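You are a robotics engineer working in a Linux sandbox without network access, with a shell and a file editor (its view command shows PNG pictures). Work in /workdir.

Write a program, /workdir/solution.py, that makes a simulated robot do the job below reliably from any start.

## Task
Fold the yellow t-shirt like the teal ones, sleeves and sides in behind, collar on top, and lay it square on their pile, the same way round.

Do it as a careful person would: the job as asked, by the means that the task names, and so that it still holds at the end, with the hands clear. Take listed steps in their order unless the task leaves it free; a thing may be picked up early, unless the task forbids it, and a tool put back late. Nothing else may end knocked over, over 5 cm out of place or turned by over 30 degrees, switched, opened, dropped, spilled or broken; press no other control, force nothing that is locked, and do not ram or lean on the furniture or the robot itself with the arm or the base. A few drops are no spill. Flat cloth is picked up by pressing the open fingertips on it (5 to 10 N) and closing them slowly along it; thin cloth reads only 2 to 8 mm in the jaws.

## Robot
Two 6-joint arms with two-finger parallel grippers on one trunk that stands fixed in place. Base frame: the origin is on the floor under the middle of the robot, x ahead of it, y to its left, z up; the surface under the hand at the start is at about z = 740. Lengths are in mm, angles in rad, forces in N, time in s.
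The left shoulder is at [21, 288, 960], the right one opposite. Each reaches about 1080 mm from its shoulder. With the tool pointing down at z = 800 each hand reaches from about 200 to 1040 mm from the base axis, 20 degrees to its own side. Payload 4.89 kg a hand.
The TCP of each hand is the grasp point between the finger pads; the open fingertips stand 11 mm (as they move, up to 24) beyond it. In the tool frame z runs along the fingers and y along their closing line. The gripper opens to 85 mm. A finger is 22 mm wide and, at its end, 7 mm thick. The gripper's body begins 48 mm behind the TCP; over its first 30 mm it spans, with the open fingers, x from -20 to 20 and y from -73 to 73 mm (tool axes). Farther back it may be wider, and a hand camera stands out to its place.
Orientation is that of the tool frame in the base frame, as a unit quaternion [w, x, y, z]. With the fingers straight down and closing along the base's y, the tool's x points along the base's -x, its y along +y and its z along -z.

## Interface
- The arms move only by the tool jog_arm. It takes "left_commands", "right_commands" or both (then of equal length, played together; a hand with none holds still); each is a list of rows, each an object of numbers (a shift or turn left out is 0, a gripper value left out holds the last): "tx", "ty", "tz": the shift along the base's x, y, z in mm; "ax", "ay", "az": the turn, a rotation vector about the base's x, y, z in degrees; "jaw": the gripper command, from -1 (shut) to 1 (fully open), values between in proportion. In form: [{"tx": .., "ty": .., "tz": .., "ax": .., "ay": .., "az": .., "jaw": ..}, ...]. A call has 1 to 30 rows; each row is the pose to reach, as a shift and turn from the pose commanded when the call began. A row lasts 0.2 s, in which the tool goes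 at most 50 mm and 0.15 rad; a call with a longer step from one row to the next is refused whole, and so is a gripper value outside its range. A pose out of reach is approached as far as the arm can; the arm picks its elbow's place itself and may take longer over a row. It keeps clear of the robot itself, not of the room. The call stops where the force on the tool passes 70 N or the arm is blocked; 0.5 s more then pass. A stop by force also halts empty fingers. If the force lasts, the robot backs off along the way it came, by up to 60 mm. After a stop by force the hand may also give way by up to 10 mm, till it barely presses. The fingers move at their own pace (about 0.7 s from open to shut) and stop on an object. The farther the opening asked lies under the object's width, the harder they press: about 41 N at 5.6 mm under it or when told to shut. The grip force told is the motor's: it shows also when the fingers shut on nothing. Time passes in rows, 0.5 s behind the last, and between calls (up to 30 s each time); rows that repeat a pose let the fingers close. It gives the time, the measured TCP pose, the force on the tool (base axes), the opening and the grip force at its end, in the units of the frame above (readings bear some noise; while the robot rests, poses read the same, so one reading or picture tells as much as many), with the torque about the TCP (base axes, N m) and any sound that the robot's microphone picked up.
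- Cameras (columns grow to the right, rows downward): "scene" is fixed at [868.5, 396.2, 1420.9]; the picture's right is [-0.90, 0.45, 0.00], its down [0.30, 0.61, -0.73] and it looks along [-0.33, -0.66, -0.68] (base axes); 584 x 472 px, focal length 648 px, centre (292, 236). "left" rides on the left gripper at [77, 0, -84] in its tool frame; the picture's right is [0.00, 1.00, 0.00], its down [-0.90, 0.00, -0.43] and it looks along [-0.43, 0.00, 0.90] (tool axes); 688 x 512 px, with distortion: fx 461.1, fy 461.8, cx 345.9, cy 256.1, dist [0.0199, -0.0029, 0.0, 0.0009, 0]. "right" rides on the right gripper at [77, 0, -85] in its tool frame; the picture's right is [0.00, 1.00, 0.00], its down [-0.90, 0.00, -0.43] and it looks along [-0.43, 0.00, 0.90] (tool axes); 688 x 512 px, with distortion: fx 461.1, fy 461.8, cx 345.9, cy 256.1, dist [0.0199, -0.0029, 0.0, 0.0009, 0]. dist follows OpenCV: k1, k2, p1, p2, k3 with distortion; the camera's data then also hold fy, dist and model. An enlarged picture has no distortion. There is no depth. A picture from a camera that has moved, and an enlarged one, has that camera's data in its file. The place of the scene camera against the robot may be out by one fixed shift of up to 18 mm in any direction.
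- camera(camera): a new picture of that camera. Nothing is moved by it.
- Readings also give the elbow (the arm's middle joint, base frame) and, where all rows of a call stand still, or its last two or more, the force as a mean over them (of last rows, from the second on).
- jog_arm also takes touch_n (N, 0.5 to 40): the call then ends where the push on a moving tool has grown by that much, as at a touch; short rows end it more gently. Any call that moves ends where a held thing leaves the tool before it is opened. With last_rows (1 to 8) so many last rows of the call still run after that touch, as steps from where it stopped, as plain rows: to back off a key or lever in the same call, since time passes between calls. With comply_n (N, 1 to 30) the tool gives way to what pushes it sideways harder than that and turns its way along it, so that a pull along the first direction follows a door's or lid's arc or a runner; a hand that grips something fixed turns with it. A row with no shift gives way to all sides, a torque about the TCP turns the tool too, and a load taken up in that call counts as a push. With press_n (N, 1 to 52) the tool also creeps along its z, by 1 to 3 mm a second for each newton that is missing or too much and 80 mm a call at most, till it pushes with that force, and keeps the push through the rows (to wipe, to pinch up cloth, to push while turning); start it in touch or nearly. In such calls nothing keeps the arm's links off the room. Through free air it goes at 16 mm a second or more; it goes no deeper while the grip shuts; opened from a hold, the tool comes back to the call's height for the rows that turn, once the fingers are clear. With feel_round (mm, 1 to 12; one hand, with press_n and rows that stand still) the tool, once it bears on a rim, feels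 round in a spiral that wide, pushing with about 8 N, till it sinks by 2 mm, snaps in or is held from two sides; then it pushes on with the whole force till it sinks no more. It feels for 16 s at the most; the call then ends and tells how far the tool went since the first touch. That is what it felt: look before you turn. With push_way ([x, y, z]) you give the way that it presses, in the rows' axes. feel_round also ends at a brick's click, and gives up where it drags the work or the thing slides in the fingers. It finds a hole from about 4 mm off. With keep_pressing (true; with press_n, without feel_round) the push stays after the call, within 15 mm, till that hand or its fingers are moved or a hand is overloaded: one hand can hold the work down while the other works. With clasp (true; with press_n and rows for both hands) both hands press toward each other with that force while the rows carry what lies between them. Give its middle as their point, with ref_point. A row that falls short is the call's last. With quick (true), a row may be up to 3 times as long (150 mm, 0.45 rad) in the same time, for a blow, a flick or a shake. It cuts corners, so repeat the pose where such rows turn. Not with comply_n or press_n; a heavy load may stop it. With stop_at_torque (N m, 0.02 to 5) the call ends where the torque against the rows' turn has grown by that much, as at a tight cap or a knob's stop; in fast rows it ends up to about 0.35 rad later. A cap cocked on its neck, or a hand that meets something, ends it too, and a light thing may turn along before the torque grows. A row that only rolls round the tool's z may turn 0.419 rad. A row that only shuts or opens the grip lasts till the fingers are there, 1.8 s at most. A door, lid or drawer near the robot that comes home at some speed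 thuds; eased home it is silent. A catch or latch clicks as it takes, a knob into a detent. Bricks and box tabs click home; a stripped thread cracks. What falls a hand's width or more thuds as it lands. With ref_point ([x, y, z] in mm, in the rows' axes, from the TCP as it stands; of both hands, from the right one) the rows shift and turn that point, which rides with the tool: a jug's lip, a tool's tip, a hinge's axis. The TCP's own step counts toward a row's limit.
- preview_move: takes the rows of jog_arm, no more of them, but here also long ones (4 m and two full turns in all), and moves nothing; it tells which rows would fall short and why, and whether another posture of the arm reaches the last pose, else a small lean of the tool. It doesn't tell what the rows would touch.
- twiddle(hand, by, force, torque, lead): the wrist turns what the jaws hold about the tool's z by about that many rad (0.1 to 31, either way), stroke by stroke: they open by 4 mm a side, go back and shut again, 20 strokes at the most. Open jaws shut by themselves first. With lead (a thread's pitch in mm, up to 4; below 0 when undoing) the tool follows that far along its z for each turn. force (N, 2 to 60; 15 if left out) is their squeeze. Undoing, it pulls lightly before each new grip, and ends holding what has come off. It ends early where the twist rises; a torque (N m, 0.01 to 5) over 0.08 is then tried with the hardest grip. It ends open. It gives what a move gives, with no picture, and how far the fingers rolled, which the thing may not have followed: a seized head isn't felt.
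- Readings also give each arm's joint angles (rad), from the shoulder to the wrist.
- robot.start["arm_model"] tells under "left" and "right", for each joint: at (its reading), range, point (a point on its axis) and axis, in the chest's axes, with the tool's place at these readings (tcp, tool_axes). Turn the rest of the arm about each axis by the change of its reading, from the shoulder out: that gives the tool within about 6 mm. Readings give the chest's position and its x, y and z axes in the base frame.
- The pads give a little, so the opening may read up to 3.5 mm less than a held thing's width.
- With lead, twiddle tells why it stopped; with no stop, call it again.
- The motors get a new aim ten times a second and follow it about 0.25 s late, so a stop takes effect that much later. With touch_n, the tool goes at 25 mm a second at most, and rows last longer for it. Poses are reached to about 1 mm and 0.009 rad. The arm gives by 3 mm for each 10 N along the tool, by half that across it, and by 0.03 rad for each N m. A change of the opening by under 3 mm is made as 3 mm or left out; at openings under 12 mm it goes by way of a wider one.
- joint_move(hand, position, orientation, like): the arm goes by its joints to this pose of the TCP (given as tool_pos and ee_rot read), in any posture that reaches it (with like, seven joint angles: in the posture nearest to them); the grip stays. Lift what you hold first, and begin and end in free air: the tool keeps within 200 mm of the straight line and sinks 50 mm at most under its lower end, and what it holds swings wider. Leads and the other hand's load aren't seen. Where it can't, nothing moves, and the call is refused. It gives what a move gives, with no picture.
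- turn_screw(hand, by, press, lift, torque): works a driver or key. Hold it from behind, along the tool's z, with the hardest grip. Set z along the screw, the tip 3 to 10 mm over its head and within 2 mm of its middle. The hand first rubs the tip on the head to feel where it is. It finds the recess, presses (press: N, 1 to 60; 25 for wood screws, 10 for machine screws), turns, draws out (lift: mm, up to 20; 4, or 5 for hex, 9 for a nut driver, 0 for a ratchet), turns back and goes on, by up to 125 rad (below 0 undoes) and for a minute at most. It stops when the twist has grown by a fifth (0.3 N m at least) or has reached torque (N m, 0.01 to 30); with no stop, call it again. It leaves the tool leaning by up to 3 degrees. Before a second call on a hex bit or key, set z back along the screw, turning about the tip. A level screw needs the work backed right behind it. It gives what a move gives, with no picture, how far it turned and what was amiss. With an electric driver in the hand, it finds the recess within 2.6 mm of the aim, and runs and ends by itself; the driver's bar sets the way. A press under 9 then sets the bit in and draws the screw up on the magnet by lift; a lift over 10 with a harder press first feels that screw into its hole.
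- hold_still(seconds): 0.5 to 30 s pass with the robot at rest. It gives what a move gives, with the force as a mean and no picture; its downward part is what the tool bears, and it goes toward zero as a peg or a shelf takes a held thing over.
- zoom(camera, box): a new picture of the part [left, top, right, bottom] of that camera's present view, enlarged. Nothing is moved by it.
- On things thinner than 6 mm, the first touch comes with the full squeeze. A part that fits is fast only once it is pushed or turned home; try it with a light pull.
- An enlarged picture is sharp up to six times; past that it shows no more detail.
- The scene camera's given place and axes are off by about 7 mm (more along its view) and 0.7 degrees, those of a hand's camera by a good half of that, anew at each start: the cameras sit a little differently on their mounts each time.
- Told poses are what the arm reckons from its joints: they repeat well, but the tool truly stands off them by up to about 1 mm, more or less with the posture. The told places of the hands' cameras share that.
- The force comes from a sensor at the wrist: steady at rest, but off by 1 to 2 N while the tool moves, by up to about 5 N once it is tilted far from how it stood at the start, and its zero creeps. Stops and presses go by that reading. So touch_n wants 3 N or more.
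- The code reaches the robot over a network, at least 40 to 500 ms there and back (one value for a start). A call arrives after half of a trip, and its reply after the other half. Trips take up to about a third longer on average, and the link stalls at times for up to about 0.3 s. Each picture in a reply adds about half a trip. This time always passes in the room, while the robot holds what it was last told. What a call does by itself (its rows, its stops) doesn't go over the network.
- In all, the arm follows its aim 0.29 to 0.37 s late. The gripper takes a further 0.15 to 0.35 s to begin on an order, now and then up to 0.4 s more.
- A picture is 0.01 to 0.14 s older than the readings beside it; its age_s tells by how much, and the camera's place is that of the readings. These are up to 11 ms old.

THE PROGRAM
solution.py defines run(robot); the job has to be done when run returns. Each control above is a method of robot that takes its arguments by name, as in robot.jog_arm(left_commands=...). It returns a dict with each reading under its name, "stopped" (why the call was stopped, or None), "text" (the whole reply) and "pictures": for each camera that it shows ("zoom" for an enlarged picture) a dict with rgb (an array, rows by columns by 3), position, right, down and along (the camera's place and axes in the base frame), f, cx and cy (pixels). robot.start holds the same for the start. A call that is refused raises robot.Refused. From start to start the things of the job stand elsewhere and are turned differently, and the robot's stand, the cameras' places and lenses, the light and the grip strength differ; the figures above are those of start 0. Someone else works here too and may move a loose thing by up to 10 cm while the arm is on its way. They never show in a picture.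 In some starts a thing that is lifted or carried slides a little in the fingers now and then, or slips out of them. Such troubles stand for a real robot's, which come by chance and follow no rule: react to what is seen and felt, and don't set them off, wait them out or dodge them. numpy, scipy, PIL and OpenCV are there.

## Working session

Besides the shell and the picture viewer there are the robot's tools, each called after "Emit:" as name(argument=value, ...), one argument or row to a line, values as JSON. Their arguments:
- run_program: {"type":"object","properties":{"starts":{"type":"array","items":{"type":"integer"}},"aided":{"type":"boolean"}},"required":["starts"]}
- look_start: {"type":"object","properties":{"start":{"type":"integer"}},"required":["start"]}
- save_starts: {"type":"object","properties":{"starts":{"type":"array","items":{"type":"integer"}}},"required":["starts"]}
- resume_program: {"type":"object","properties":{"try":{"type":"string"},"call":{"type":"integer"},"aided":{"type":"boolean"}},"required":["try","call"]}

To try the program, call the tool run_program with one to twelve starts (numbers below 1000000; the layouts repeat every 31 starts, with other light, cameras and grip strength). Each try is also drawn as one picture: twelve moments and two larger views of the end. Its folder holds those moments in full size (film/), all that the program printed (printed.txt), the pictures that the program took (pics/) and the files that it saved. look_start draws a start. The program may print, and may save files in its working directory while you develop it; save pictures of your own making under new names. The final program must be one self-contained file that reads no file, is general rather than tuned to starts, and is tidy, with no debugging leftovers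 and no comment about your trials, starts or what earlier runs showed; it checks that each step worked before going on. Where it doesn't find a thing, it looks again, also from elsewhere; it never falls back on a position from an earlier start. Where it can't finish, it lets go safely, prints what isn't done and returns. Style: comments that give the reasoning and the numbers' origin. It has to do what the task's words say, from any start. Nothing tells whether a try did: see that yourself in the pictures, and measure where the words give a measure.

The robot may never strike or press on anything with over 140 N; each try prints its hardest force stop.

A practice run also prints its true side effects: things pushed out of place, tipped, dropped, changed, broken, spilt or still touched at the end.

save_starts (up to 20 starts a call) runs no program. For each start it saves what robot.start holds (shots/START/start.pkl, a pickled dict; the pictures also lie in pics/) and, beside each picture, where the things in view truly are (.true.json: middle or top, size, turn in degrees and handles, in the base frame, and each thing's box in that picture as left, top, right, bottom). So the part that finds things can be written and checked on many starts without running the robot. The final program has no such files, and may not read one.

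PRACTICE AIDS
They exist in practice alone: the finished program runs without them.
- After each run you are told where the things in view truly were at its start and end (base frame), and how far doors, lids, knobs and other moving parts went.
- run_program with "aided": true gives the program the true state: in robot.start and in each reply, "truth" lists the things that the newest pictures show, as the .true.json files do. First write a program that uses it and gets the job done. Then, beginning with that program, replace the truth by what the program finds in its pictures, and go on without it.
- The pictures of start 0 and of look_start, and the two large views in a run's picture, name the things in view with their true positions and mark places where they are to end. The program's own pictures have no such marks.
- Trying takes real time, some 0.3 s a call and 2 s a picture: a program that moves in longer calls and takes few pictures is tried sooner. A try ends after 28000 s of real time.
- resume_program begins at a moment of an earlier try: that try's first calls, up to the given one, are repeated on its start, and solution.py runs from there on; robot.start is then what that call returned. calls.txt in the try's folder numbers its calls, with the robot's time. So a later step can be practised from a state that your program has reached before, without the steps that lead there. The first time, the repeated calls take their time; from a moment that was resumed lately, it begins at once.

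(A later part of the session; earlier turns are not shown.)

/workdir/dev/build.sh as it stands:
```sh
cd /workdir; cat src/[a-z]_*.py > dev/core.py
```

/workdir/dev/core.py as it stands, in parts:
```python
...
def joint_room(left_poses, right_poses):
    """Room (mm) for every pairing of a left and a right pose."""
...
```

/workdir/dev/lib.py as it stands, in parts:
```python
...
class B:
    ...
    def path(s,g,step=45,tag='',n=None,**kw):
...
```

View /tmp/s4.png

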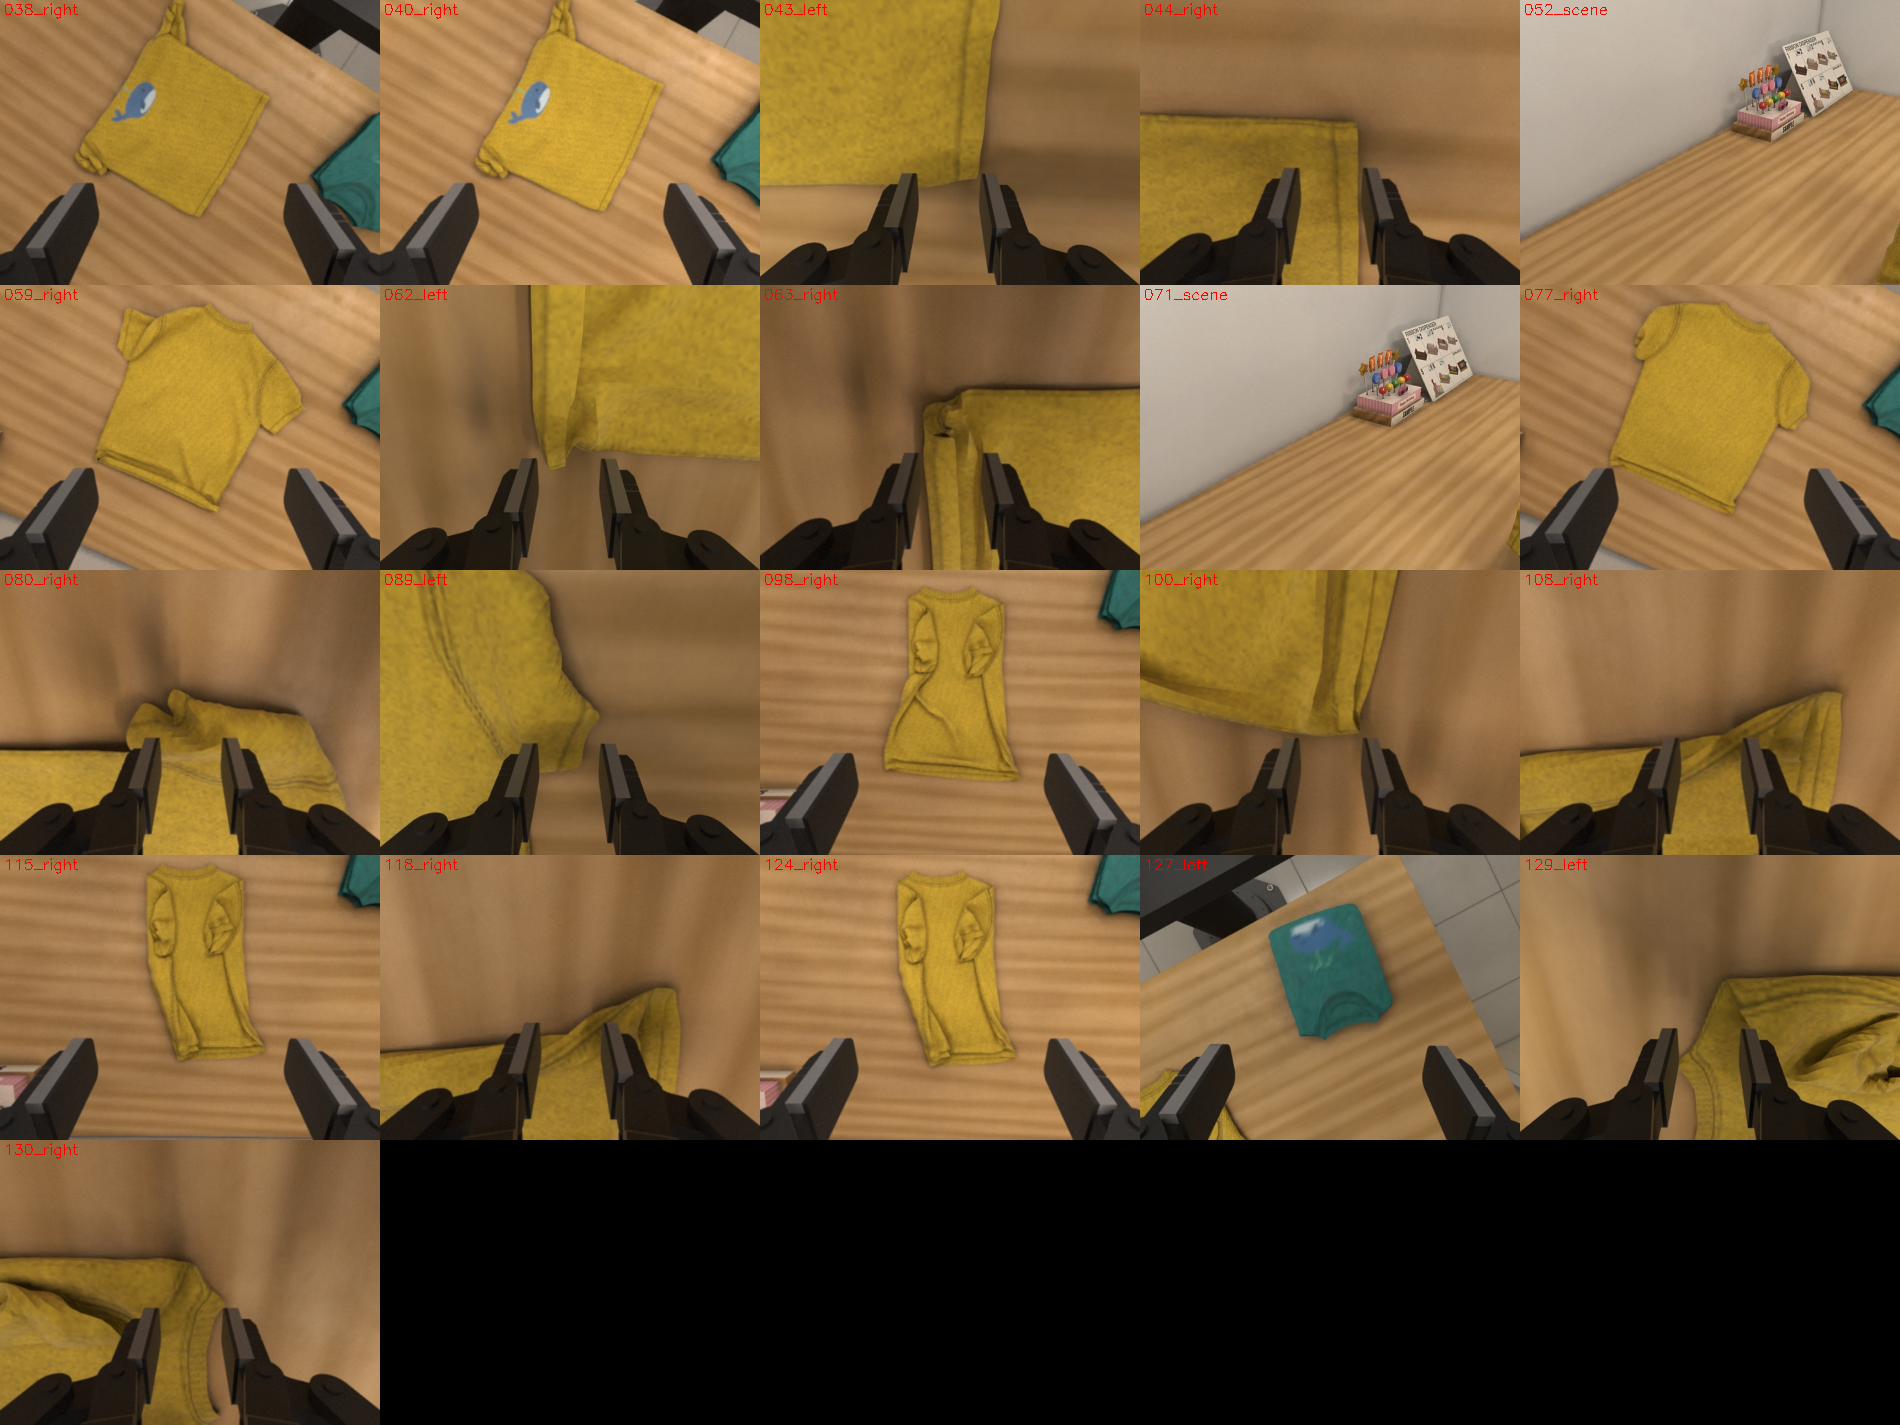

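View /tmp/s7.png

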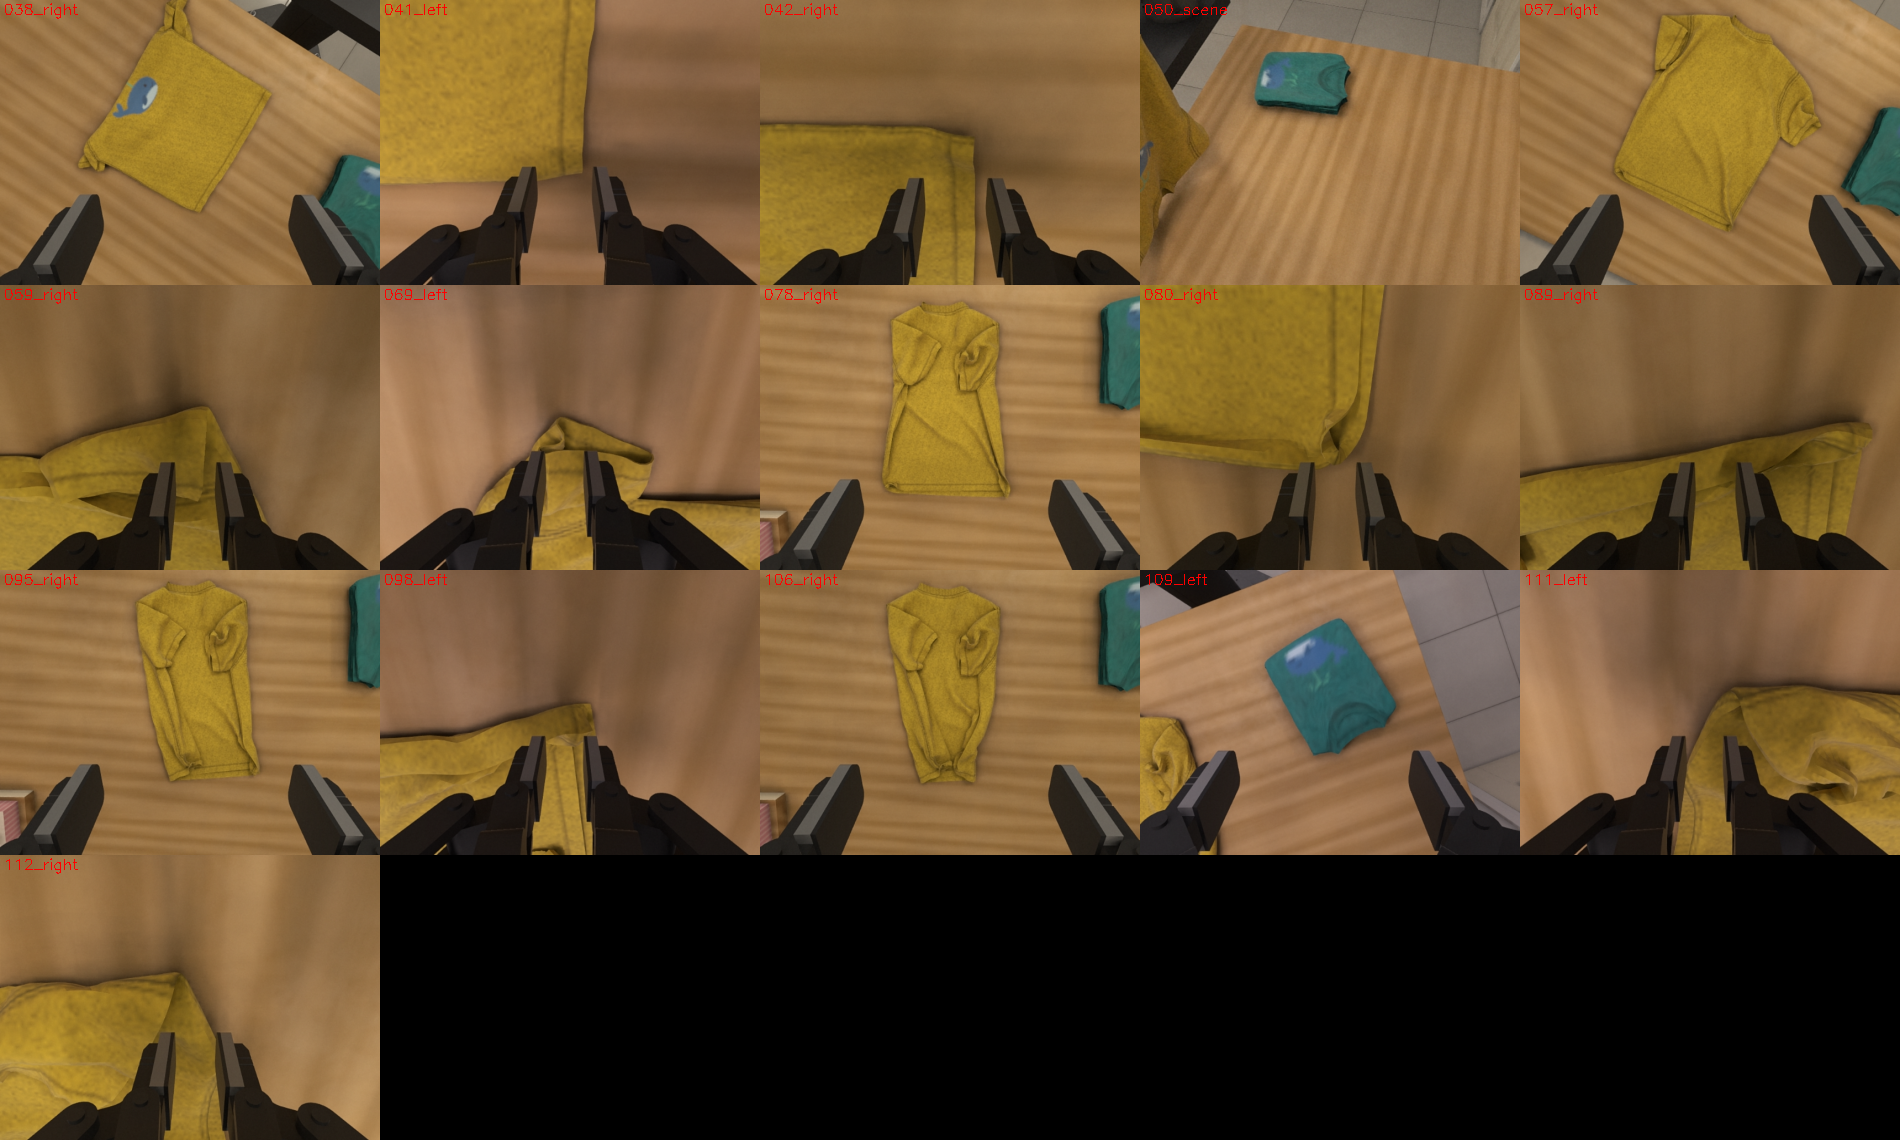

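View /tmp/s17.png

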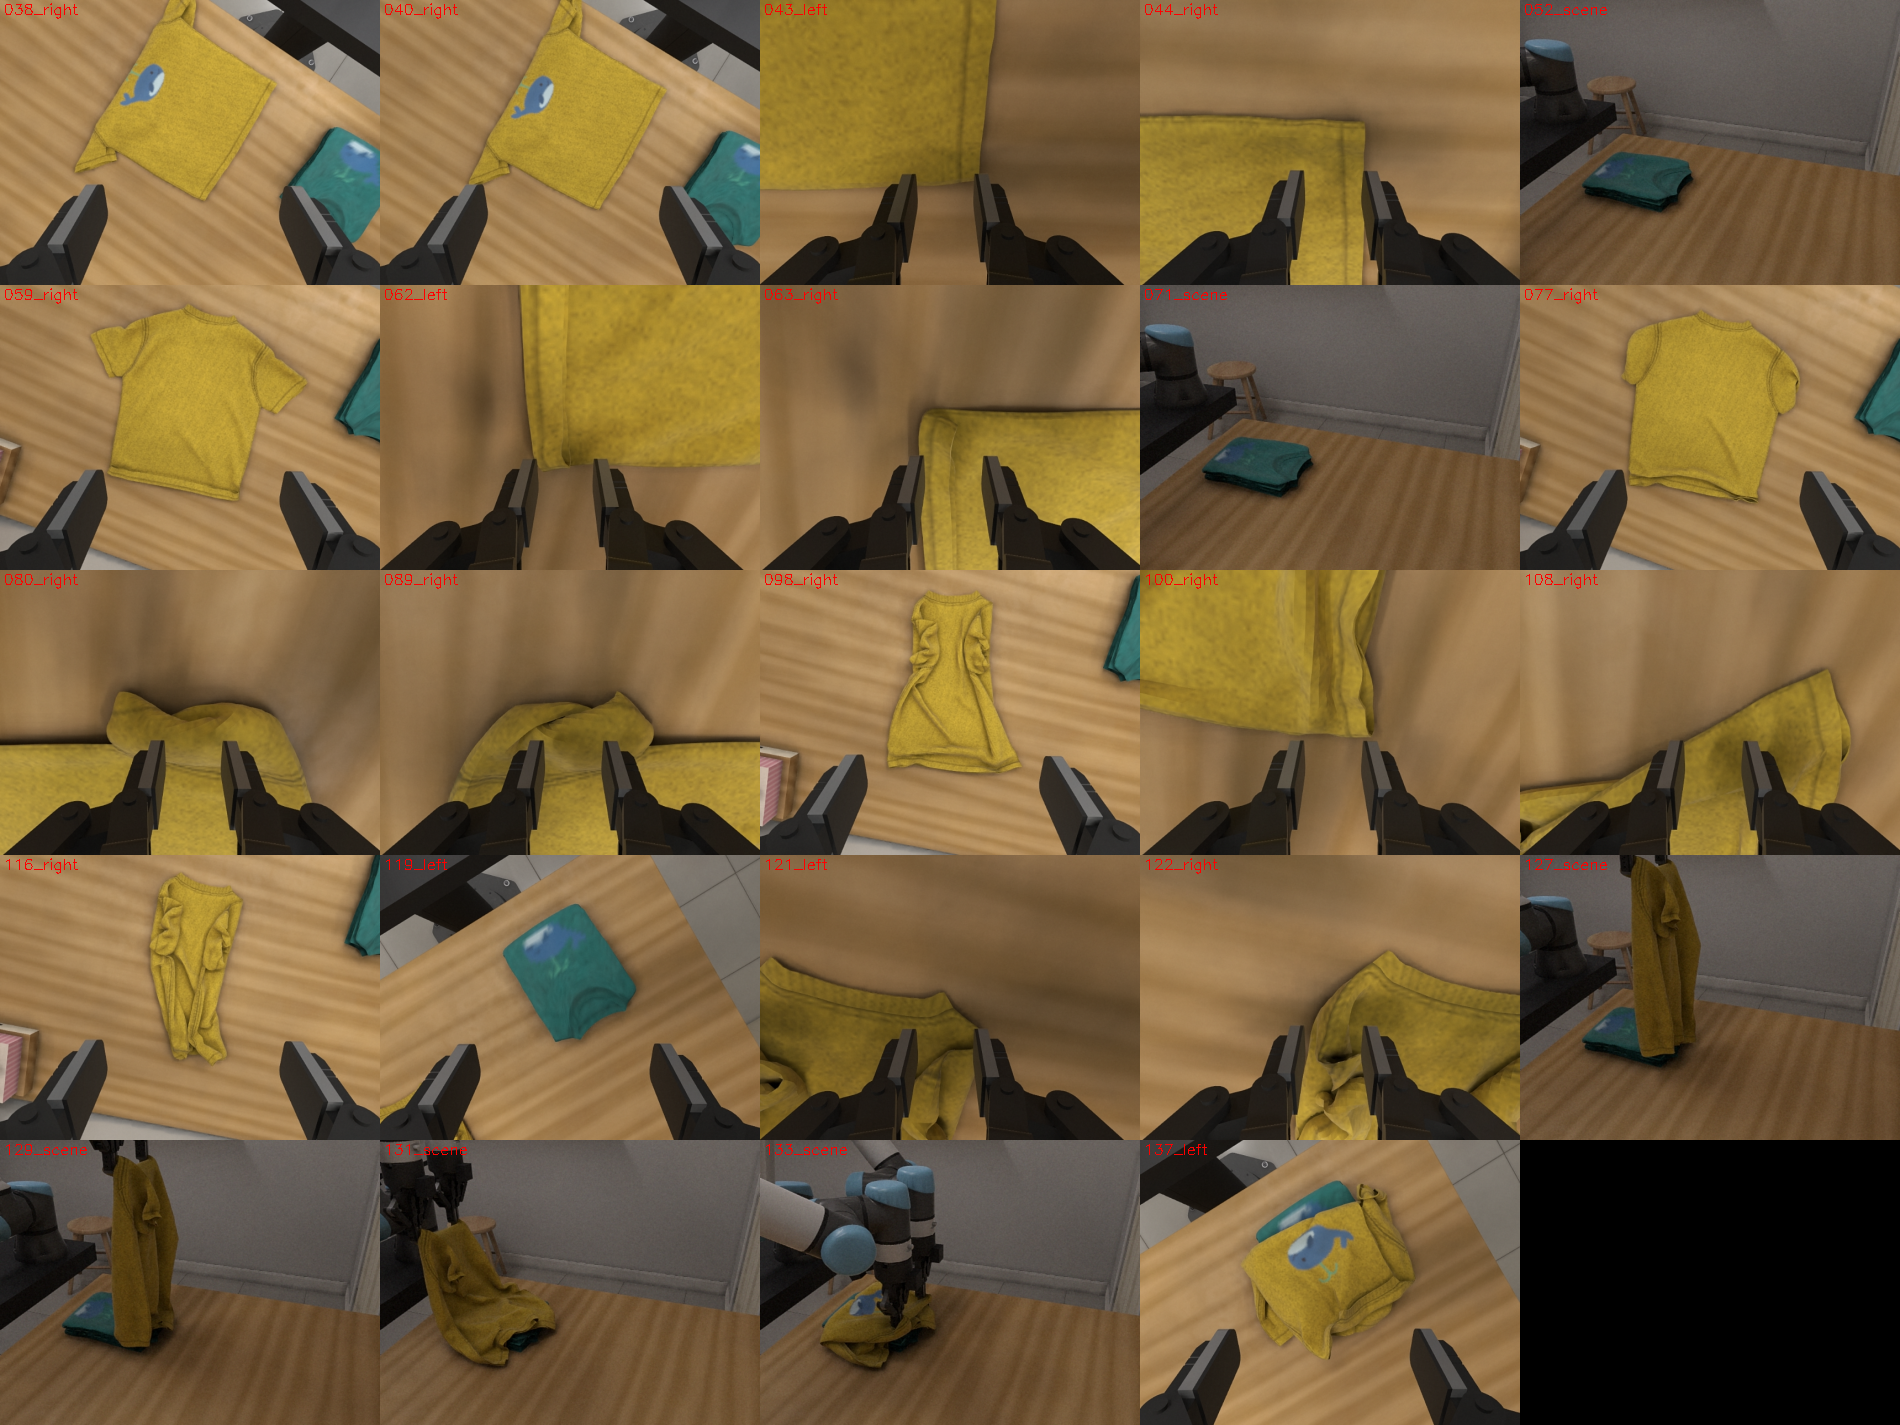

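```bash
cd /workdir; tail -8 runs/013_start0/log.txt; echo; tail -6 runs/013_start2/log.txt; echo; tail -6 runs/013_start8/log.txt; echo;  tail -6 runs/013_start9/log.txt; echo; cat runs/013_start0/calls.txt | tail -5 | cut -c1-600; grep -n "" runs/013_start17/log.txt | sed -n 20,36p | cut -c1-250
```

```text
   jog 41.8 l [788   3 743 -67   0   0] F[-0.1, -0.2, 6.6] w3.5 r [ 869 -190  743  -67    0    0] F[0.8, -0.3, 7.1] w2.7 
   jog 44.4 l [ 682   18 1085  -47    0    0] F[0.0, 0.2, -1.0] w3.5 r [ 824 -136 1086  -47   14    0] F[0.2, 0.4, -0.3] w2.7 
   jog 50.5 l [ 599  108 1085  -47    0    0] F[2.3, -1.4, -0.3] w3.5 r [ 907 -225 1087  -47   14    0] F[-1.3, 2.7, 0.1] w2.7 stopped in row 9 (right hand): the force on the tool changed by as much as was asked; the commanded pose now lies on the row's line, as far along as the tool got
stretch 210.15 454.02
lay room 7.70 [array([ 369., -325.,  818.,   -0.,   -0.,   -0.]), array([ 791., -325.,  818.,    0.,   -0.,   -0.])]
   jog 53.2 l [ 369   20 1060    0    0    0] F[0.4, 0.5, 0.6] w3.1 r [ 791   19 1059    0   14    0] F[-0.1, 0.2, 0.1] w2.7 
   jog 55.3 l [ 369 -102  940    0    0    0] F[0.1, -0.1, 0.4] w3.1 r [ 791 -118  927    0    0    0] F[-0.1, 0.0, -0.1] w2.7  left hand out of reach, approached as far as the arm can
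SETBACK a hand fell short of its path

   jog 53.2 l [ 501   61 1086  -40    0    0] F[1.8, -2.0, -0.1] w2.4 r [ 897 -278 1087 -131   10    9] F[-1.6, 1.4, -0.2] w1.5 
stretch 222.41 521.26
lay room 10.78 [array([ 266., -378.,  818.,  -10.,  -28.,    0.]), array([ 748., -463.,  818., -100.,   -0.,   -0.])]
   jog 55.6 l [ 326  -37 1060  -10    0    0] F[0.2, 0.0, -0.3] w2.4 r [ 808 -124 1060 -100    0    0] F[-0.3, 0.0, -0.2] w1.5 
   jog 57.7 l [ 314 -107  984  -10   -2    0] F[-0.2, -0.5, -0.2] w2.4 r [ 794 -201  976 -100    0    0] F[0.0, -0.1, -0.3] w1.5  left hand out of reach, approached as far as the arm can
SETBACK a hand fell short of its path

   jog 49.9 l [ 424   44 1085  -32    0    0] F[2.9, -1.8, -0.4] w3.7 r [ 855 -238 1085 -123    0    0] F[-3.0, 2.3, -0.5] w1.9 stopped in row 10 (right hand): the force on the tool changed by as much as was asked; the commanded pose now lies on the row's line, as far along as the tool got
stretch 219.51 514.74
lay room 1.44 [array([ 249., -398.,  818.,  -10.,  -20.,  -20.]), array([ 725., -482.,  818., -100.,   -0.,   -0.])]
   jog 52.0 l [ 309  -58 1061  -10    0    0] F[0.6, 0.2, 0.2] w3.3 r [ 785 -143 1061 -100    0    0] F[-0.6, 0.2, -0.6] w1.9 
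   jog 53.9 l [ 300 -113  995  -10    0    0] F[0.2, 0.4, -0.2] w3.3 r [ 771 -221  975 -100    0    0] F[-0.1, 0.8, -0.2] w1.9  left hand out of reach, approached as far as the arm can
SETBACK a hand fell short of its path

   jog 52.4 l [ 530  163 1085  -49    0    0] F[2.1, -2.6, -0.3] w3.2 r [ 855 -227 1084  -49    0    0] F[-2.4, 2.8, -0.5] w3.2 
stretch 210.12 508.13
lay room -0.46 [array([ 282., -345.,  818.,    0.,  -10.,  -10.]), array([ 758., -345.,  818.,    0.,   -0.,   -0.])]
   jog 55.5 l [ 282    0 1061    0    0    0] F[0.7, -0.1, -0.2] w3.2 r [ 758   -1 1060    0    0    0] F[-1.1, -0.7, 0.1] w3.2 
   jog 57.6 l [282 -92 964   0  -3  -3] F[0.5, 0.5, -0.1] w3.2 r [ 758 -109  952    0    0    0] F[-0.6, -0.3, -0.4] w3.2  left hand out of reach, approached as far as the arm can
SETBACK a hand fell short of its path

22 44.4 s jog_arm
23 50.5 s jog_arm
24 53.2 s jog_arm
25 53.4 s camera
26 55.3 s jog_arm
20:   jog 52.7 l [ 237 -305  748    0  -14    0] F[0.9, 1.5, 0.2] w3.0 r [ 723 -306  748    0    0    0] F[-0.9, 0.1, -0.2] w2.7 
21:   jog 54.2 l [ 237 -305  748    0  -14    0] F[0.5, 1.2, -0.7] w30.0 r [ 723 -305  749    0    0    0] F[-0.2, -0.1, -0.1] w29.6 
22:   jog 55.3 l [ 237 -306  818    0  -14    0] F[0.8, 1.2, -1.2] w30.0 r [ 723 -305  818    0    0    0] F[-0.6, -0.7, -0.8] w29.6 
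23:   jog 62.2 l [ 490  601 1029   20    0    0] F[0.4, 0.8, -0.3] w85.1 r [ 522 -123 1191   33  -19  -12] F[-0.6, -0.6, -2.1] w84.7 
24:   jog 63.5 l [ 490  600 1031   20    0    0] F[-0.2, 0.9, -1.0] w85.1 r [ 515 -155 1191   30  -19  -11] F[-0.2, -0.2, -2.4] w84.7 
25:shirt [ 468. -182.] 100818 False
26:hem? [ 711. -309.] [614. -26.] {'bow': (59.34), 'width': (298.68), 'seam': (0.03), 'flaw': (77.25)} [[136.0, 127.0, 108.0], [173.0, 192.0, 207.0]]
27:hem? [614. -26.] [308. -32.] {'bow': (6.88), 'width': (305.74), 'seam': (0.18), 'flaw': (12.05)} [[160.0, 162.0, 162.0], [154.0, 155.0, 155.0]]
28:hem? [308. -32.] [ 261. -331.] {'bow': (33.68), 'width': (302.35), 'seam': (0.01), 'flaw': (51.04)} [[166.0, 176.0, 187.0], [133.0, 126.0, 115.0]]
29:hem? [308. -32.] [ 239. -292.] {'bow': (56.15), 'width': (268.98), 'seam': (0.02), 'flaw': (76.73)} [[156.0, 173.0, 188.0], [156.0, 138.0, 122.0]]
30:spread [461. -47. 740.   1. 270.   0.] face up True room 16.20 [array([596., -44., 740.,   1.,   0.,   0.]), array([326., -50., 740.,   1.,   0.,   0.])]
31:   jog 69.6 l [596 -44 785   1   0   0] F[0.5, 1.0, -0.1] w30.4 r [327 -50 785   1   0   0] F[-0.1, 0.1, -0.5] w30.4 
32:   jog 71.1 l [596 -44 747   1   0   0] F[0.8, 1.2, 0.2] w30.4 r [327 -50 747   1   0   0] F[0.0, 0.4, -0.9] w30.4 
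33:   jog 78.4 l [597 -44 743   1   0   0] F[0.9, 1.1, 7.4] w4.9 r [326 -50 742   1   0   0] F[0.6, -1.0, 6.9] w4.9 
34:   jog 81.7 l [ 543  -37 1198   31   -1    0] F[0.7, 1.6, -0.5] w4.6 r [ 312 -175 1200   30    0    0] F[-0.8, 0.2, -0.7] w4.6 
35:   jog 83.3 l [ 555  -30 1198   31    0    0] F[-1.4, -0.2, -0.7] w4.6 r [ 301 -183 1200   30    0    0] F[0.4, 1.0, -0.6] w4.6 stopped in row 2 (left hand): the force on the tool changed by as much as was asked; the commanded pose now lies on the
36:stretch 269.44 296.24
```

```bash
cd /workdir; cat dev/two.py; cat dev/dry.py; cat dev/data.py; cat dev/lib.py; cat runs/013_start17/printed.txt | tail -20
```

```text
import sys; sys.path.insert(0,'/workdir/dev')
from core import *; from data import *
import core; core.note=lambda *a:None
def side_cost(F,side):
    best=(1e9,-99)
    for swap in (0,1):
        st=[]
        for sh,z in ((0,0),(0.5,60),(1,14)):
            a=F.point(20,side*(140-sh*80)); b=F.point(320,side*(220-sh*230))
            st.append(between(*((a,b) if swap else (b,a)),TABLE+z))
        if abs(st[0][3]-90)>135: continue
        for s in st[1:]: s[3]=st[0][3]+wrap(s[3]-st[0][3])
        y={h:F.heading+np.array([0,180,90,-90]) for h in HANDS}
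        best=min(best,plan_carry(st,y)[:2])
    return best
for n in [0,1,5,8,12,13,19,22,23,28,2,9,3]:
    T=TableMap([View(p) for p in D(n)['survey']])
    site = Site(T, np.arange(130, 251, 10))
    cost = site.crowding([(0, 0), (0, 160), (250, 165), (270, 225), (370, 240), (LENGTH + 15, 90), (LENGTH + 15, 0)], 40)
    for hand in HANDS:
        cost += strain(hand, site.point(INSET, -SIDE[hand] * HEM_SPAN / 2))
        cost += strain(hand, site.point(LENGTH - 30, -SIDE[hand] * 75))
    for sd in (1,-1):
        a,b=site.point(20,140*sd),site.point(320,220*sd)
        cost+=np.minimum(strain('left',a)+strain('right',b),strain('left',b)+strain('right',a))
    R=[]
    for g,hem,hd in site.best(cost,8):
        F=Frame(hem,hd); c=[side_cost(F,s) for s in (1,-1)]
        R.append((round(g+c[0][0]+c[1][0]),round(g),hem.tolist(),hd,round(c[0][1]),round(c[1][1])))
    print(n,sorted(R)[:2],flush=True)
import sys,os,time; sys.path.insert(0,'/workdir/dev')
import core; from core import *; from data import D; from fake import Fake; from lib import loadpic
def pic(f):
    p=loadpic('/workdir/runs/'+f); return {k:np.array(v) if isinstance(v,list) else v for k,v in p.items()}
def moved(p,o,h,o2,h2):
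    R=Rotation.from_rotvec([0,0,h2-h],degrees=True); q=dict(p)
    q['position']=R.apply(p['position']-at(o,0))+at(o2,0)
    for k in ('right','down','along'): q[k]=R.apply(p[k])
    return q
LAID=(pic('006_start62/pics/013_right.png'),[744,-259],182); FLAT=(pic('007_start31/pics/016_right.png'),[400,-275],1); STRIP=(pic('007_start31/pics/048_right.png'),[398,-275],1)
def dry(n,par={},verbose=False):
    core.P.clear(); core.P.update(par)
    core.note=(lambda *a: print(*a)) if verbose else (lambda *a: a[0] in('stack','spread','open','lay room') and print('   ',str(a).replace('array','').replace('np.float64','').replace('\n','')[:230]))
    d=D(n); f=Fake(n); j=Job(f); S=dict(pic=d['heap'],q=list(d['survey']))
    def shot(c):
        if S['q']: return View(S['q'].pop(0))
        return View(d['pile'] if S.get('pile') else S['pic'])
    j.shot=shot
    fp=j.find_pile
    def find_pile(): S['pile']=1; fp(); S['pile']=0
    j.find_pile=find_pile
    j.check_hold=lambda h:None
    po=core.plan_opening
    def plan_opening(*a):
        r=po(*a); S['pic']=moved(*LAID,r[4],r[5]); return r
    core.plan_opening=plan_opening
    sp=j.spread
    def spread(*a): sp(*a); S['pic']=moved(*FLAT,j.bench.origin,j.bench.heading)
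    j.spread=spread
    to=j.turn_over
    def turn_over(*a): to(*a); S['pic']=moved(*STRIP,j.bench.origin,j.bench.heading)
    j.turn_over=turn_over
    def stretch(e):
        s=between(*(j.arms.pose(h)[:2] for h in HANDS)); s[4]=e+25
        j.arms.follow({h:[np.r_[hand_point(s,h),j.arms.pose(h)[2:]]] for h in HANDS}); return e
    j.stretch=stretch
    t=time.time()
    try: j.run()
    finally: core.plan_opening=po
    print(n,'worst',round(f.worst),'robot s',round(f.t),'cpu',round(time.time()-t),flush=True)
if __name__=='__main__':
    for n in eval(sys.argv[1]): dry(n,eval(sys.argv[2]) if len(sys.argv)>2 else {},len(sys.argv)>3)
import sys,glob,pickle,json; sys.path.insert(0,'/workdir/dev')
def D(n): return pickle.load(open(glob.glob(f'/workdir/runs/0[01][901]_start{n}/d.pkl')[0],'rb'))
# upper teal shirt: x,y,yaw
PILE={0:(634,206,-97),1:(458,144,-74),2:(383,160,-89),3:(532,175,-88),4:(393,241,-99),5:(399,3,-87),6:(396,519,-76),7:(477,267,-81),8:(429,145,-123),9:(482,176,-63),10:(368,184,-66),11:(483,187,-111),12:(410,-3,-63),13:(570,145,-95),14:(507,213,-67),15:(515,460,-80),16:(331,213,-89),17:(423,209,-89),18:(506,480,-103),19:(493,-57,-104),20:(398,193,-82),21:(411,508,-69),22:(558,110,-81),23:(412,134,-97),24:(459,345,-77),25:(484,227,-93),26:(537,125,-57),27:(373,345,-84),28:(477,38,-101),29:(360,211,-81),30:(412,297,-88)}
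import numpy as np, time, pickle, os, json, cv2
from scipy.spatial.transform import Rotation as Rot
H=('left','right')
def quat2R(q): return Rot.from_quat([q[1],q[2],q[3],q[0]])
DOWN=Rot.from_quat([0,1,0,0])
def ori(yaw,pitch=0,roll=0):
    "pitch>0: fingers point back toward the camera side"
    return Rot.from_euler('z',yaw,degrees=True)*Rot.from_euler('y',pitch,degrees=True)*Rot.from_euler('x',roll,degrees=True)*DOWN
def jaw(w): return float(np.clip(w/42.5-1,-1,1))
def row(d,rv,j=None):
    r=dict(zip(['tx','ty','tz','ax','ay','az'],map(float,np.r_[d,np.degrees(rv)])))
    if j is not None: r['jaw']=jaw(j)
    return r
class B:
    def __init__(s,robot):
        s.r=robot; s.last=robot.start; s.t0=time.time()
        if 'left_tool_pos' not in s.last: s.last=robot.hold_still(seconds=0.5)
    def pose(s,h): return np.array(s.last[h+'_tool_pos']),quat2R(s.last[h+'_ee_rot'])
    def jog(s,tag='',**kw):
        t=time.time(); s.last=L=s.r.jog_arm(**kw)
        print(f"{tag} t={L['clock']} real {time.time()-t:.0f}",*[f"{h[0]} {np.round(L[h+'_tool_pos']).astype(int)} F{L[h+'_ft_force']} w{L[h+'_width']}" for h in H if h+'_commands' in kw],L['stopped'] or '',*[f'{k}:{v}' for k,v in L.items() if 'reach' in k or 'sound' in k],flush=True)
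        return L
    def path(s,g,step=45,tag='',n=None,**kw):
        "g: hand -> list of (pos, rot or None, width or None); equal length"
        P={h:[(*s.pose(h),None)] for h in g}
        for h in g:
            for w in g[h]:
                w=tuple(w)+(None,)*(3-len(w))
                P[h].append((P[h][-1][0] if w[0] is None else np.array(w[0],float),P[h][-1][1] if w[1] is None else w[1],w[2]))
        rows={h:[] for h in g}; K=len(next(iter(P.values())))
        for k in range(1,K):
            m=n or 1
            st=step[k-1] if isinstance(step,(list,tuple)) else step
            for h in g:
                a,b=P[h][k-1],P[h][k]
                m=max(m,int(np.ceil(np.linalg.norm(b[0]-a[0])/st)),int(np.ceil((b[1]*a[1].inv()).magnitude()/(0.42 if kw.get('quick') else 0.14))))
            for h in g:
                a,b=P[h][k-1],P[h][k]; rv=(b[1]*a[1].inv()).as_rotvec()
                for i in range(1,m+1):
                    rows[h].append((a[0]+(b[0]-a[0])*i/m,Rot.from_rotvec(rv*i/m)*a[1],b[2]))
        N=len(next(iter(rows.values())))
        for i in range(0,N,30):
            c={}
            for h in g:
                p0,R0=s.pose(h) if i==0 else rows[h][i-1][:2]
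                c[h+'_commands']=[row(p-p0,(R*R0.inv()).as_rotvec(),w) for p,R,w in rows[h][i:i+30]]
            L=s.jog(tag,**c,**kw)
            if L['stopped']: break
        return L
    def move(s,step=45,tag='',left=None,right=None,**kw):
        return s.path({h:[v] for h,v in zip(H,(left,right)) if v is not None},step,tag,**kw)
    def cam(s,c):
        r=s.r.camera(camera=c); s.truth=r.get('truth'); return r['pictures'][c]
    def tr(s):
        for t in (s.last.get('truth') or []):
            if 'yellow' in t['name']: print('   truth',t['own_corners'],'neck',t['neck'],'open',t['lies_open'])
    def pinch(s,hands,w0,f=7,n=10):
        c={h+'_commands':[row(np.zeros(3),np.zeros(3),w) for w in [w0]*3+list(np.linspace(w0,0,n+1)[1:])+[0,0]] for h in hands}
        return s.jog('pinch',press_n=f,**c)
def project(p,X):
    d=np.asarray(X,float)-np.array(p['position']); z=d@np.array(p['along']); z=np.where(z>1,z,np.nan)
    x=d@np.array(p['right'])/z; y=d@np.array(p['down'])/z
    if 'dist' in p:
        k1,k2,p1,p2,k3=p['dist']; r=x*x+y*y; r=np.where(r<2,r,np.nan); g=1+r*(k1+r*(k2+r*k3))
        x,y=x*g+2*p1*x*y+p2*(r+2*x*x),y*g+p1*(r+2*y*y)+2*p2*x*y
    return np.stack([p['cx']+p['f']*x,p['cy']+p.get('fy',p['f'])*y],-1)
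def loadpic(f):
    p=json.load(open(f[:-4]+'.json')); p['rgb']=cv2.imread(f)[:,:,::-1].copy(); return p
def ortho(p,z=742,box=(150,1200,-1000,800),res=2):
    "rows: x from far to near; columns: y from left to right"
    xs=np.arange(box[1],box[0],-res); ys=np.arange(box[3],box[2],-res)
    X=np.stack([*np.meshgrid(xs,ys,indexing='ij'),np.full((len(xs),len(ys)),z)],-1)
    uv=np.nan_to_num(project(p,X),nan=-9).astype(np.float32)
    return cv2.remap(p['rgb'],uv[...,0],uv[...,1],cv2.INTER_LINEAR)
def grid(im,box,res,st=100):
    im=im.copy()
    for x in range(int(np.ceil(box[0]/st))*st,int(box[1]),st):
        r=int((box[1]-x)/res); cv2.line(im,(0,r),(12,r),(255,255,255),1); cv2.putText(im,str(x),(14,r+4),0,0.4,(255,255,255),1)
        for y in range(int(np.ceil(box[2]/st))*st,int(box[3]),st):
            c=int((box[3]-y)/res); cv2.circle(im,(c,r),1,(255,255,255),-1)
    for y in range(int(np.ceil(box[2]/st))*st,int(box[3]),st):
        c=int((box[3]-y)/res); cv2.putText(im,str(y),(c-14,12),0,0.4,(255,255,255),1)
    return im
def startno(): return int(os.getcwd().split('start')[-1].split('_')[0])
def yellow(L):
    for t in (L.get('truth') or []):
        if 'yellow' in t['name']: return t
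def close(b,hands,w0,f=7,n=3):
    c={h+'_commands':[row(np.zeros(3),np.zeros(3),w) for w in [w0]*3+list(np.linspace(w0,0,n+1)[1:])] for h in hands}
    return b.jog('pinch',press_n=f,**c)
BASE={'left':np.array([60,420,960.]),'right':np.array([60,-420,960.])}; INW={'left':-1,'right':1}
UP=np.array([0,0,1.])
def unit(a): return np.array([np.cos(np.radians(a)),np.sin(np.radians(a)),0])
def arm(h,p,R):
    "returns slack (mm to full stretch), capsules"
    p=np.asarray(p,float); M=R.as_matrix(); z=M[:,2]; w2=p-242*z; d=w2-BASE[h]; r=max(np.hypot(*d[:2]),135)
    a=np.arctan2(d[1],d[0])-INW[h]*np.arcsin(134/r); f=np.array([np.cos(a),np.sin(a),0]); n=INW[h]*np.array([-f[1],f[0],0])
    a5=np.cross(np.array([-f[1],f[0],0]),-z); a5/=np.linalg.norm(a5)+1e-9
    w1=w2-100*a5; e=w1-BASE[h]; u,v=e@f,e[2]; D=np.hypot(u,v); Dc=min(D,816.9)
    b=np.arctan2(v,u)+np.arccos(np.clip((425**2+Dc**2-392**2)/(2*425*Dc),-1,1)); el=BASE[h]+425*(np.cos(b)*f+np.sin(b)*UP)
    caps=[(BASE[h]+138*n,el+138*n,58),(el+170*n,el-30*n,60),(el+7*n,w1-127*n,45),(w1-170*n,w1,45),(w1-50*a5,w2,45),(w2-50*z,p-70*z,45),(p-60*z-45*M[:,1],p-60*z+45*M[:,1],28),(p-60*z,p+15*z,22),(p-110*z-50*M[:,0],p-110*z+90*M[:,0],28)]
    return 817-D,caps
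def gap(c1,c2):
    t=np.linspace(0,1,14)[:,None]
    P=[np.array([a+(b-a)*t for a,b,r in c]) for c in (c1,c2)]; r=[np.array([x[2] for x in c]) for c in (c1,c2)]
    D=np.linalg.norm(P[0][:,None,:,None]-P[1][None,:,None,:],axis=-1).min((2,3))-r[0][:,None]-r[1][None]
    return D.min()
def lean(h,p,R,margin=20,axis=None):
    "tilt outward as little as reach needs"
    d=np.asarray(p,float)-BASE[h]; d[2]=0; d/=np.linalg.norm(d); ax=np.cross(d,UP)
    if axis is not None: ax=axis*np.sign(axis@ax)
    for t in range(0,70,2):
        Q=Rot.from_rotvec(ax*np.radians(t))*R
        if arm(h,p,Q)[0]>margin: break
    return Q
def P(p,z): return np.array([p[0],p[1],z],float)
class X(B):
    def __init__(s,robot):
        super().__init__(robot); s.yaw={h:0 for h in H}
    def go(s,step=45,tag='',**g):
        "hand -> list of (pos, yaw or None, width)"
        kw={k:g.pop(k) for k in list(g) if k not in H}; G={}
        for h in g:
            G[h]=[]
            for w in g[h]:
                w=tuple(w)+(None,)*(3-len(w)); R=w[1]
                if not isinstance(R,Rot):
                    if R is not None: s.yaw[h]=R
                    R=lean(h,w[0],ori(s.yaw[h]))
                G[h].append((w[0],R,w[2]))
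        return s.path(G,step,tag,**kw)
    def grab(s,w0=30,n=2,f=7,**g):
        G={}
        for h,(p,yaw) in g.items():
            s.yaw[h]=yaw; R=lean(h,P(p,768),ori(yaw),axis=unit(yaw+90)); z=R.apply([0,0,1]); tip=P(p,746+11*np.sqrt(1-z[2]**2))-23*z
            G[h]=[(tip+[0,0,50],R,w0),(tip,R)]
        s.path(G,[50,30],'to')
        c={h+'_commands':[row(np.zeros(3),np.zeros(3),w) for w in [w0]*2+list(np.linspace(w0,0,n+1)[1:])] for h in g}
        return s.jog('pinch',press_n=f,**c)
    def drop(s,hands=H,w=30,up=90):
        s.path({h:[(None,None,w),(s.pose(h)[0]+[0,0,up],)] for h in hands},tag='drop')
    def look(s,x=640,y=-300,away=(500,150,950)):
        g=dict(right=[([x,y,1250],ori(0,15),85)])
        if away is not None: g['left']=[(away,0)]
        s.go(step=50,tag='look',**g); s.cam('right'); s.last['truth']=s.truth; s.tr()
        t=yellow(s.last); return np.array(t['own_corners'])
    def own(s): s.tr(); return np.array(yellow(s.last)['own_corners'])
```

```bash
cd /workdir; sh dev/build.sh; cat > /tmp/t.py <<'X'
import sys; sys.path.insert(0,'/workdir/dev')
from core import *
import time
for name,l,r,ly,ry,y0,dy in [('fail0',369,791,0,0,20,0),('fail9',282,758,0,0,0,0),('ok17',237,723,0,0,0,0),('ok7',300,700,0,0,0,0),('ok4',307,693,0,90,0,0),('ok16',270,650,0,90,0,0)]:
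    out=[]
    for back in range(295,0,-20):
        y=y0-50-(295-back); z=740+back-35*(back/295)+0
        z=740+np.interp(back,[25,147,295],[22,137,260])
        out.append(round(float(joint_room(np.array([[l,y,z,ly,0,0.]]),np.array([[r,y,z,ry,0,0.]]))[0,0])))
    print(name,out)
print(joint_room(np.array([[369,-102,940,0,0,0.]]),np.array([[791,-118,927,0,0,0.]])),joint_room(np.array([[282,-92,964,0,-3,-3.]]),np.array([[758,-109,952,0,0,0.]])),joint_room(np.array([[314,-107,984,-10,-2,0.]]),np.array([[794,-201,976,-100,0,0.]])),joint_room(np.array([[300,-113,995,-10,0,0.]]),np.array([[771,-221,975,-100,0,0.]])))
X
python /tmp/t.py
```

```text
fail0 [29, 44, 39, 28, 18, 11, 7, 7, 7, 6, 9, 13, 15, 21, 25]
fail9 [47, 36, 22, 12, 5, -6, -15, -20, -29, -33, -32, -34, -29, -19, -14]
ok17 [55, 42, 31, 21, 8, -1, -14, -26, -32, -44, -50, -46, -48, -42, -32]
ok7 [69, 58, 49, 43, 39, 32, 27, 23, 16, 13, 13, 10, 12, 18, 15]
ok4 [75, 65, 57, 51, 47, 41, 36, 33, 26, 23, 23, 20, 21, 25, 22]
ok16 [84, 75, 68, 63, 53, 46, 39, 29, 23, 17, 11, 10, 9, 9, 8]
[[27.02307129]] [[44.32192993]] [[43.89196777]] [[45.45622253]]
```

```bash
cd /workdir; cat > /tmp/t.py <<'X'
import sys; sys.path.insert(0,'/workdir/dev')
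from core import *
for lag in (45,90,135,400):
  print('lag',lag)
  for name,l,r,ly,ry,y0,dy in [('fail0',369,791,0,0,20,0),('fail9',282,758,0,0,0,0),('ok17',237,723,0,0,0,0),('ok7',300,700,0,0,0,0),('ok4',307,693,0,90,0,0),('ok16',270,650,0,90,0,0)]:
    out=[]
    def P(back):
        back=min(back,345)
        return y0-50-(295-back), 740+np.interp(back,[25,147,295,345],[22,137,260,320])
    for back in range(295,100,-20):
        y,z=P(back); y2,z2=P(back+lag*0.7)
        out.append(round(float(joint_room(np.array([[l,y,z,ly,0,0.]]),np.array([[r,y2,z2,ry,0,0.]]))[0,0])))
    print(name,out)
X
python /tmp/t.py; cat runs/013_start9/calls.txt | tail -4; grep -n "jog" runs/013_start7/log.txt | sed -n 10,16p | cut -c1-200;  grep -n "jog" runs/013_start17/log.txt | sed -n 10,16p | cut -c1-200; tail -5 runs/013_start3/log.txt | cut -c1-300
```

```text
lag 45
fail0 [-1, 18, 24, 17, 6, 0, -2, 1, 7, 9]
fail9 [33, 22, 10, -1, -7, -14, -21, -23, -29, -29]
ok17 [42, 30, 19, 12, 0, -9, -18, -29, -34, -40]
ok7 [57, 47, 39, 34, 33, 30, 26, 25, 22, 21]
ok4 [63, 54, 47, 43, 41, 39, 36, 35, 32, 32]
ok16 [73, 65, 59, 56, 51, 45, 41, 34, 30, 27]
lag 90
fail0 [-19, -12, 2, -1, -8, -14, -13, -8, 3, 10]
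fail9 [16, 7, -2, -14, -21, -23, -30, -29, -29, -27]
ok17 [35, 19, 7, -1, -10, -19, -22, -33, -35, -36]
ok7 [47, 32, 26, 23, 23, 25, 23, 25, 25, 27]
ok4 [54, 39, 34, 32, 33, 36, 34, 35, 36, 37]
ok16 [64, 52, 48, 47, 46, 42, 41, 36, 34, 34]
lag 135
fail0 [-19, -19, -23, -29, -27, -30, -29, -20, -5, 8]
fail9 [16, 4, -15, -27, -37, -35, -40, -37, -31, -27]
ok17 [35, 16, -4, -15, -21, -30, -31, -37, -38, -33]
ok7 [47, 28, 10, 7, 10, 17, 19, 23, 27, 31]
ok4 [54, 35, 19, 17, 21, 27, 30, 33, 39, 42]
ok16 [64, 48, 35, 34, 38, 36, 37, 37, 37, 40]
lag 400
fail0 [-19, -19, -23, -42, -63, -79, -95, -81, -93, -80]
fail9 [16, 4, -15, -34, -51, -67, -78, -91, -70, -47]
ok17 [35, 16, -4, -22, -35, -56, -69, -66, -67, -52]
ok7 [47, 28, 10, -4, -12, -13, -7, -4, 6, 20]
ok4 [54, 35, 19, 7, 0, -1, 5, 9, 19, 33]
ok16 [64, 48, 35, 26, 21, 19, 17, 21, 27, 34]
23 52.4 s jog_arm
24 55.5 s jog_arm
25 55.7 s camera
26 57.6 s jog_arm
15:   jog 41.6 l [ 613  168 1086  -56    0    0] F[0.2, -0.1, -0.3] w4.9 r [ 726   -4 1084  -56    0    0] F[0.0, -0.1, -0.5] w4.2 
16:   jog 47.4 l [ 551  263 1086  -56    0    0] F[1.3, -2.1, -0.2] w4.9 r [ 788  -99 1083  -56    0    0] F[-1.6, 2.3, -0.4] w4.2 stopped in row 9 (right hand): the force on the tool changed by as mu
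19:   jog 50.1 l [ 299   41 1060    0    0    0] F[0.7, 0.6, -0.1] w4.9 r [ 701   40 1060    0    0    0] F[0.0, -0.1, -0.3] w3.4 
20:   jog 53.9 l [ 300 -304  747    0    0    0] F[0.4, 0.7, 0.4] w4.9 r [ 700 -305  749    0    0    0] F[-0.4, 1.2, 0.8] w3.4 
21:   jog 55.3 l [ 300 -305  747    0    0    0] F[0.1, 0.5, 0.2] w30.0 r [ 700 -305  749    0    0    0] F[0.1, 0.6, -0.1] w29.6 
22:   jog 56.5 l [ 299 -304  818    0    0    0] F[0.2, 0.5, -0.4] w30.0 r [ 700 -306  818    0    0    0] F[-0.2, 0.1, -1.1] w29.6 
23:   jog 62.2 l [ 490  600 1030   20    0    0] F[-0.7, -0.6, 0.0] w85.1 r [ 543 -123 1190   32  -19  -12] F[-0.4, 0.8, -1.0] w85.1 
15:   jog 39.6 l [ 561  159 1086  -40    0    0] F[-0.3, 1.1, -1.1] w3.0 r [ 730   18 1085  -40   10    9] F[-0.1, -0.2, 0.3] w2.7 
16:   jog 46.3 l [ 447  254 1086  -39    0    0] F[2.0, -2.0, -0.6] w3.0 r [ 845  -78 1086  -40   10   10] F[-2.3, 2.4, 0.1] w2.7 
19:   jog 49.2 l [ 236   41 1060    0    0    0] F[0.7, 1.8, -0.6] w3.0 r [ 723   40 1060    0    0    0] F[-1.1, -0.2, 0.1] w2.7 
20:   jog 52.7 l [ 237 -305  748    0  -14    0] F[0.9, 1.5, 0.2] w3.0 r [ 723 -306  748    0    0    0] F[-0.9, 0.1, -0.2] w2.7 
21:   jog 54.2 l [ 237 -305  748    0  -14    0] F[0.5, 1.2, -0.7] w30.0 r [ 723 -305  749    0    0    0] F[-0.2, -0.1, -0.1] w29.6 
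22:   jog 55.3 l [ 237 -306  818    0  -14    0] F[0.8, 1.2, -1.2] w30.0 r [ 723 -305  818    0    0    0] F[-0.6, -0.7, -0.8] w29.6 
23:   jog 62.2 l [ 490  601 1029   20    0    0] F[0.4, 0.8, -0.3] w85.1 r [ 522 -123 1191   33  -19  -12] F[-0.6, -0.6, -2.1] w84.7 
stretch 212.38 510.31
lay room 21.45 [array([ 292., -359.,  818.,  -10.,  -10.,  -10.]), array([ 763., -442.,  818.,   80.,   14.,    0.])]
   jog 56.8 l [ 350  -18 1060  -10    0    0] F[0.2, -0.3, 0.4] w3.7 r [ 823 -103 1060   80   10   10] F[-1.3, 0.5, -0.2] w1.4 
   jog 59.6 l [ 328 -157  926  -10   -6   -6] F[-0.3, 0.4, 0.4] w3.7 r [ 798 -239  926   80    0    0] F[0.2, -0.2, 0.4] w0.0 stopped in row 6 (right hand): the held thing left the tool; the commanded pose is now the measured one
SETBACK a move was stopped: stopped in row 6 (right hand): the held thing left the tool; the commanded pose is now the measured one
```

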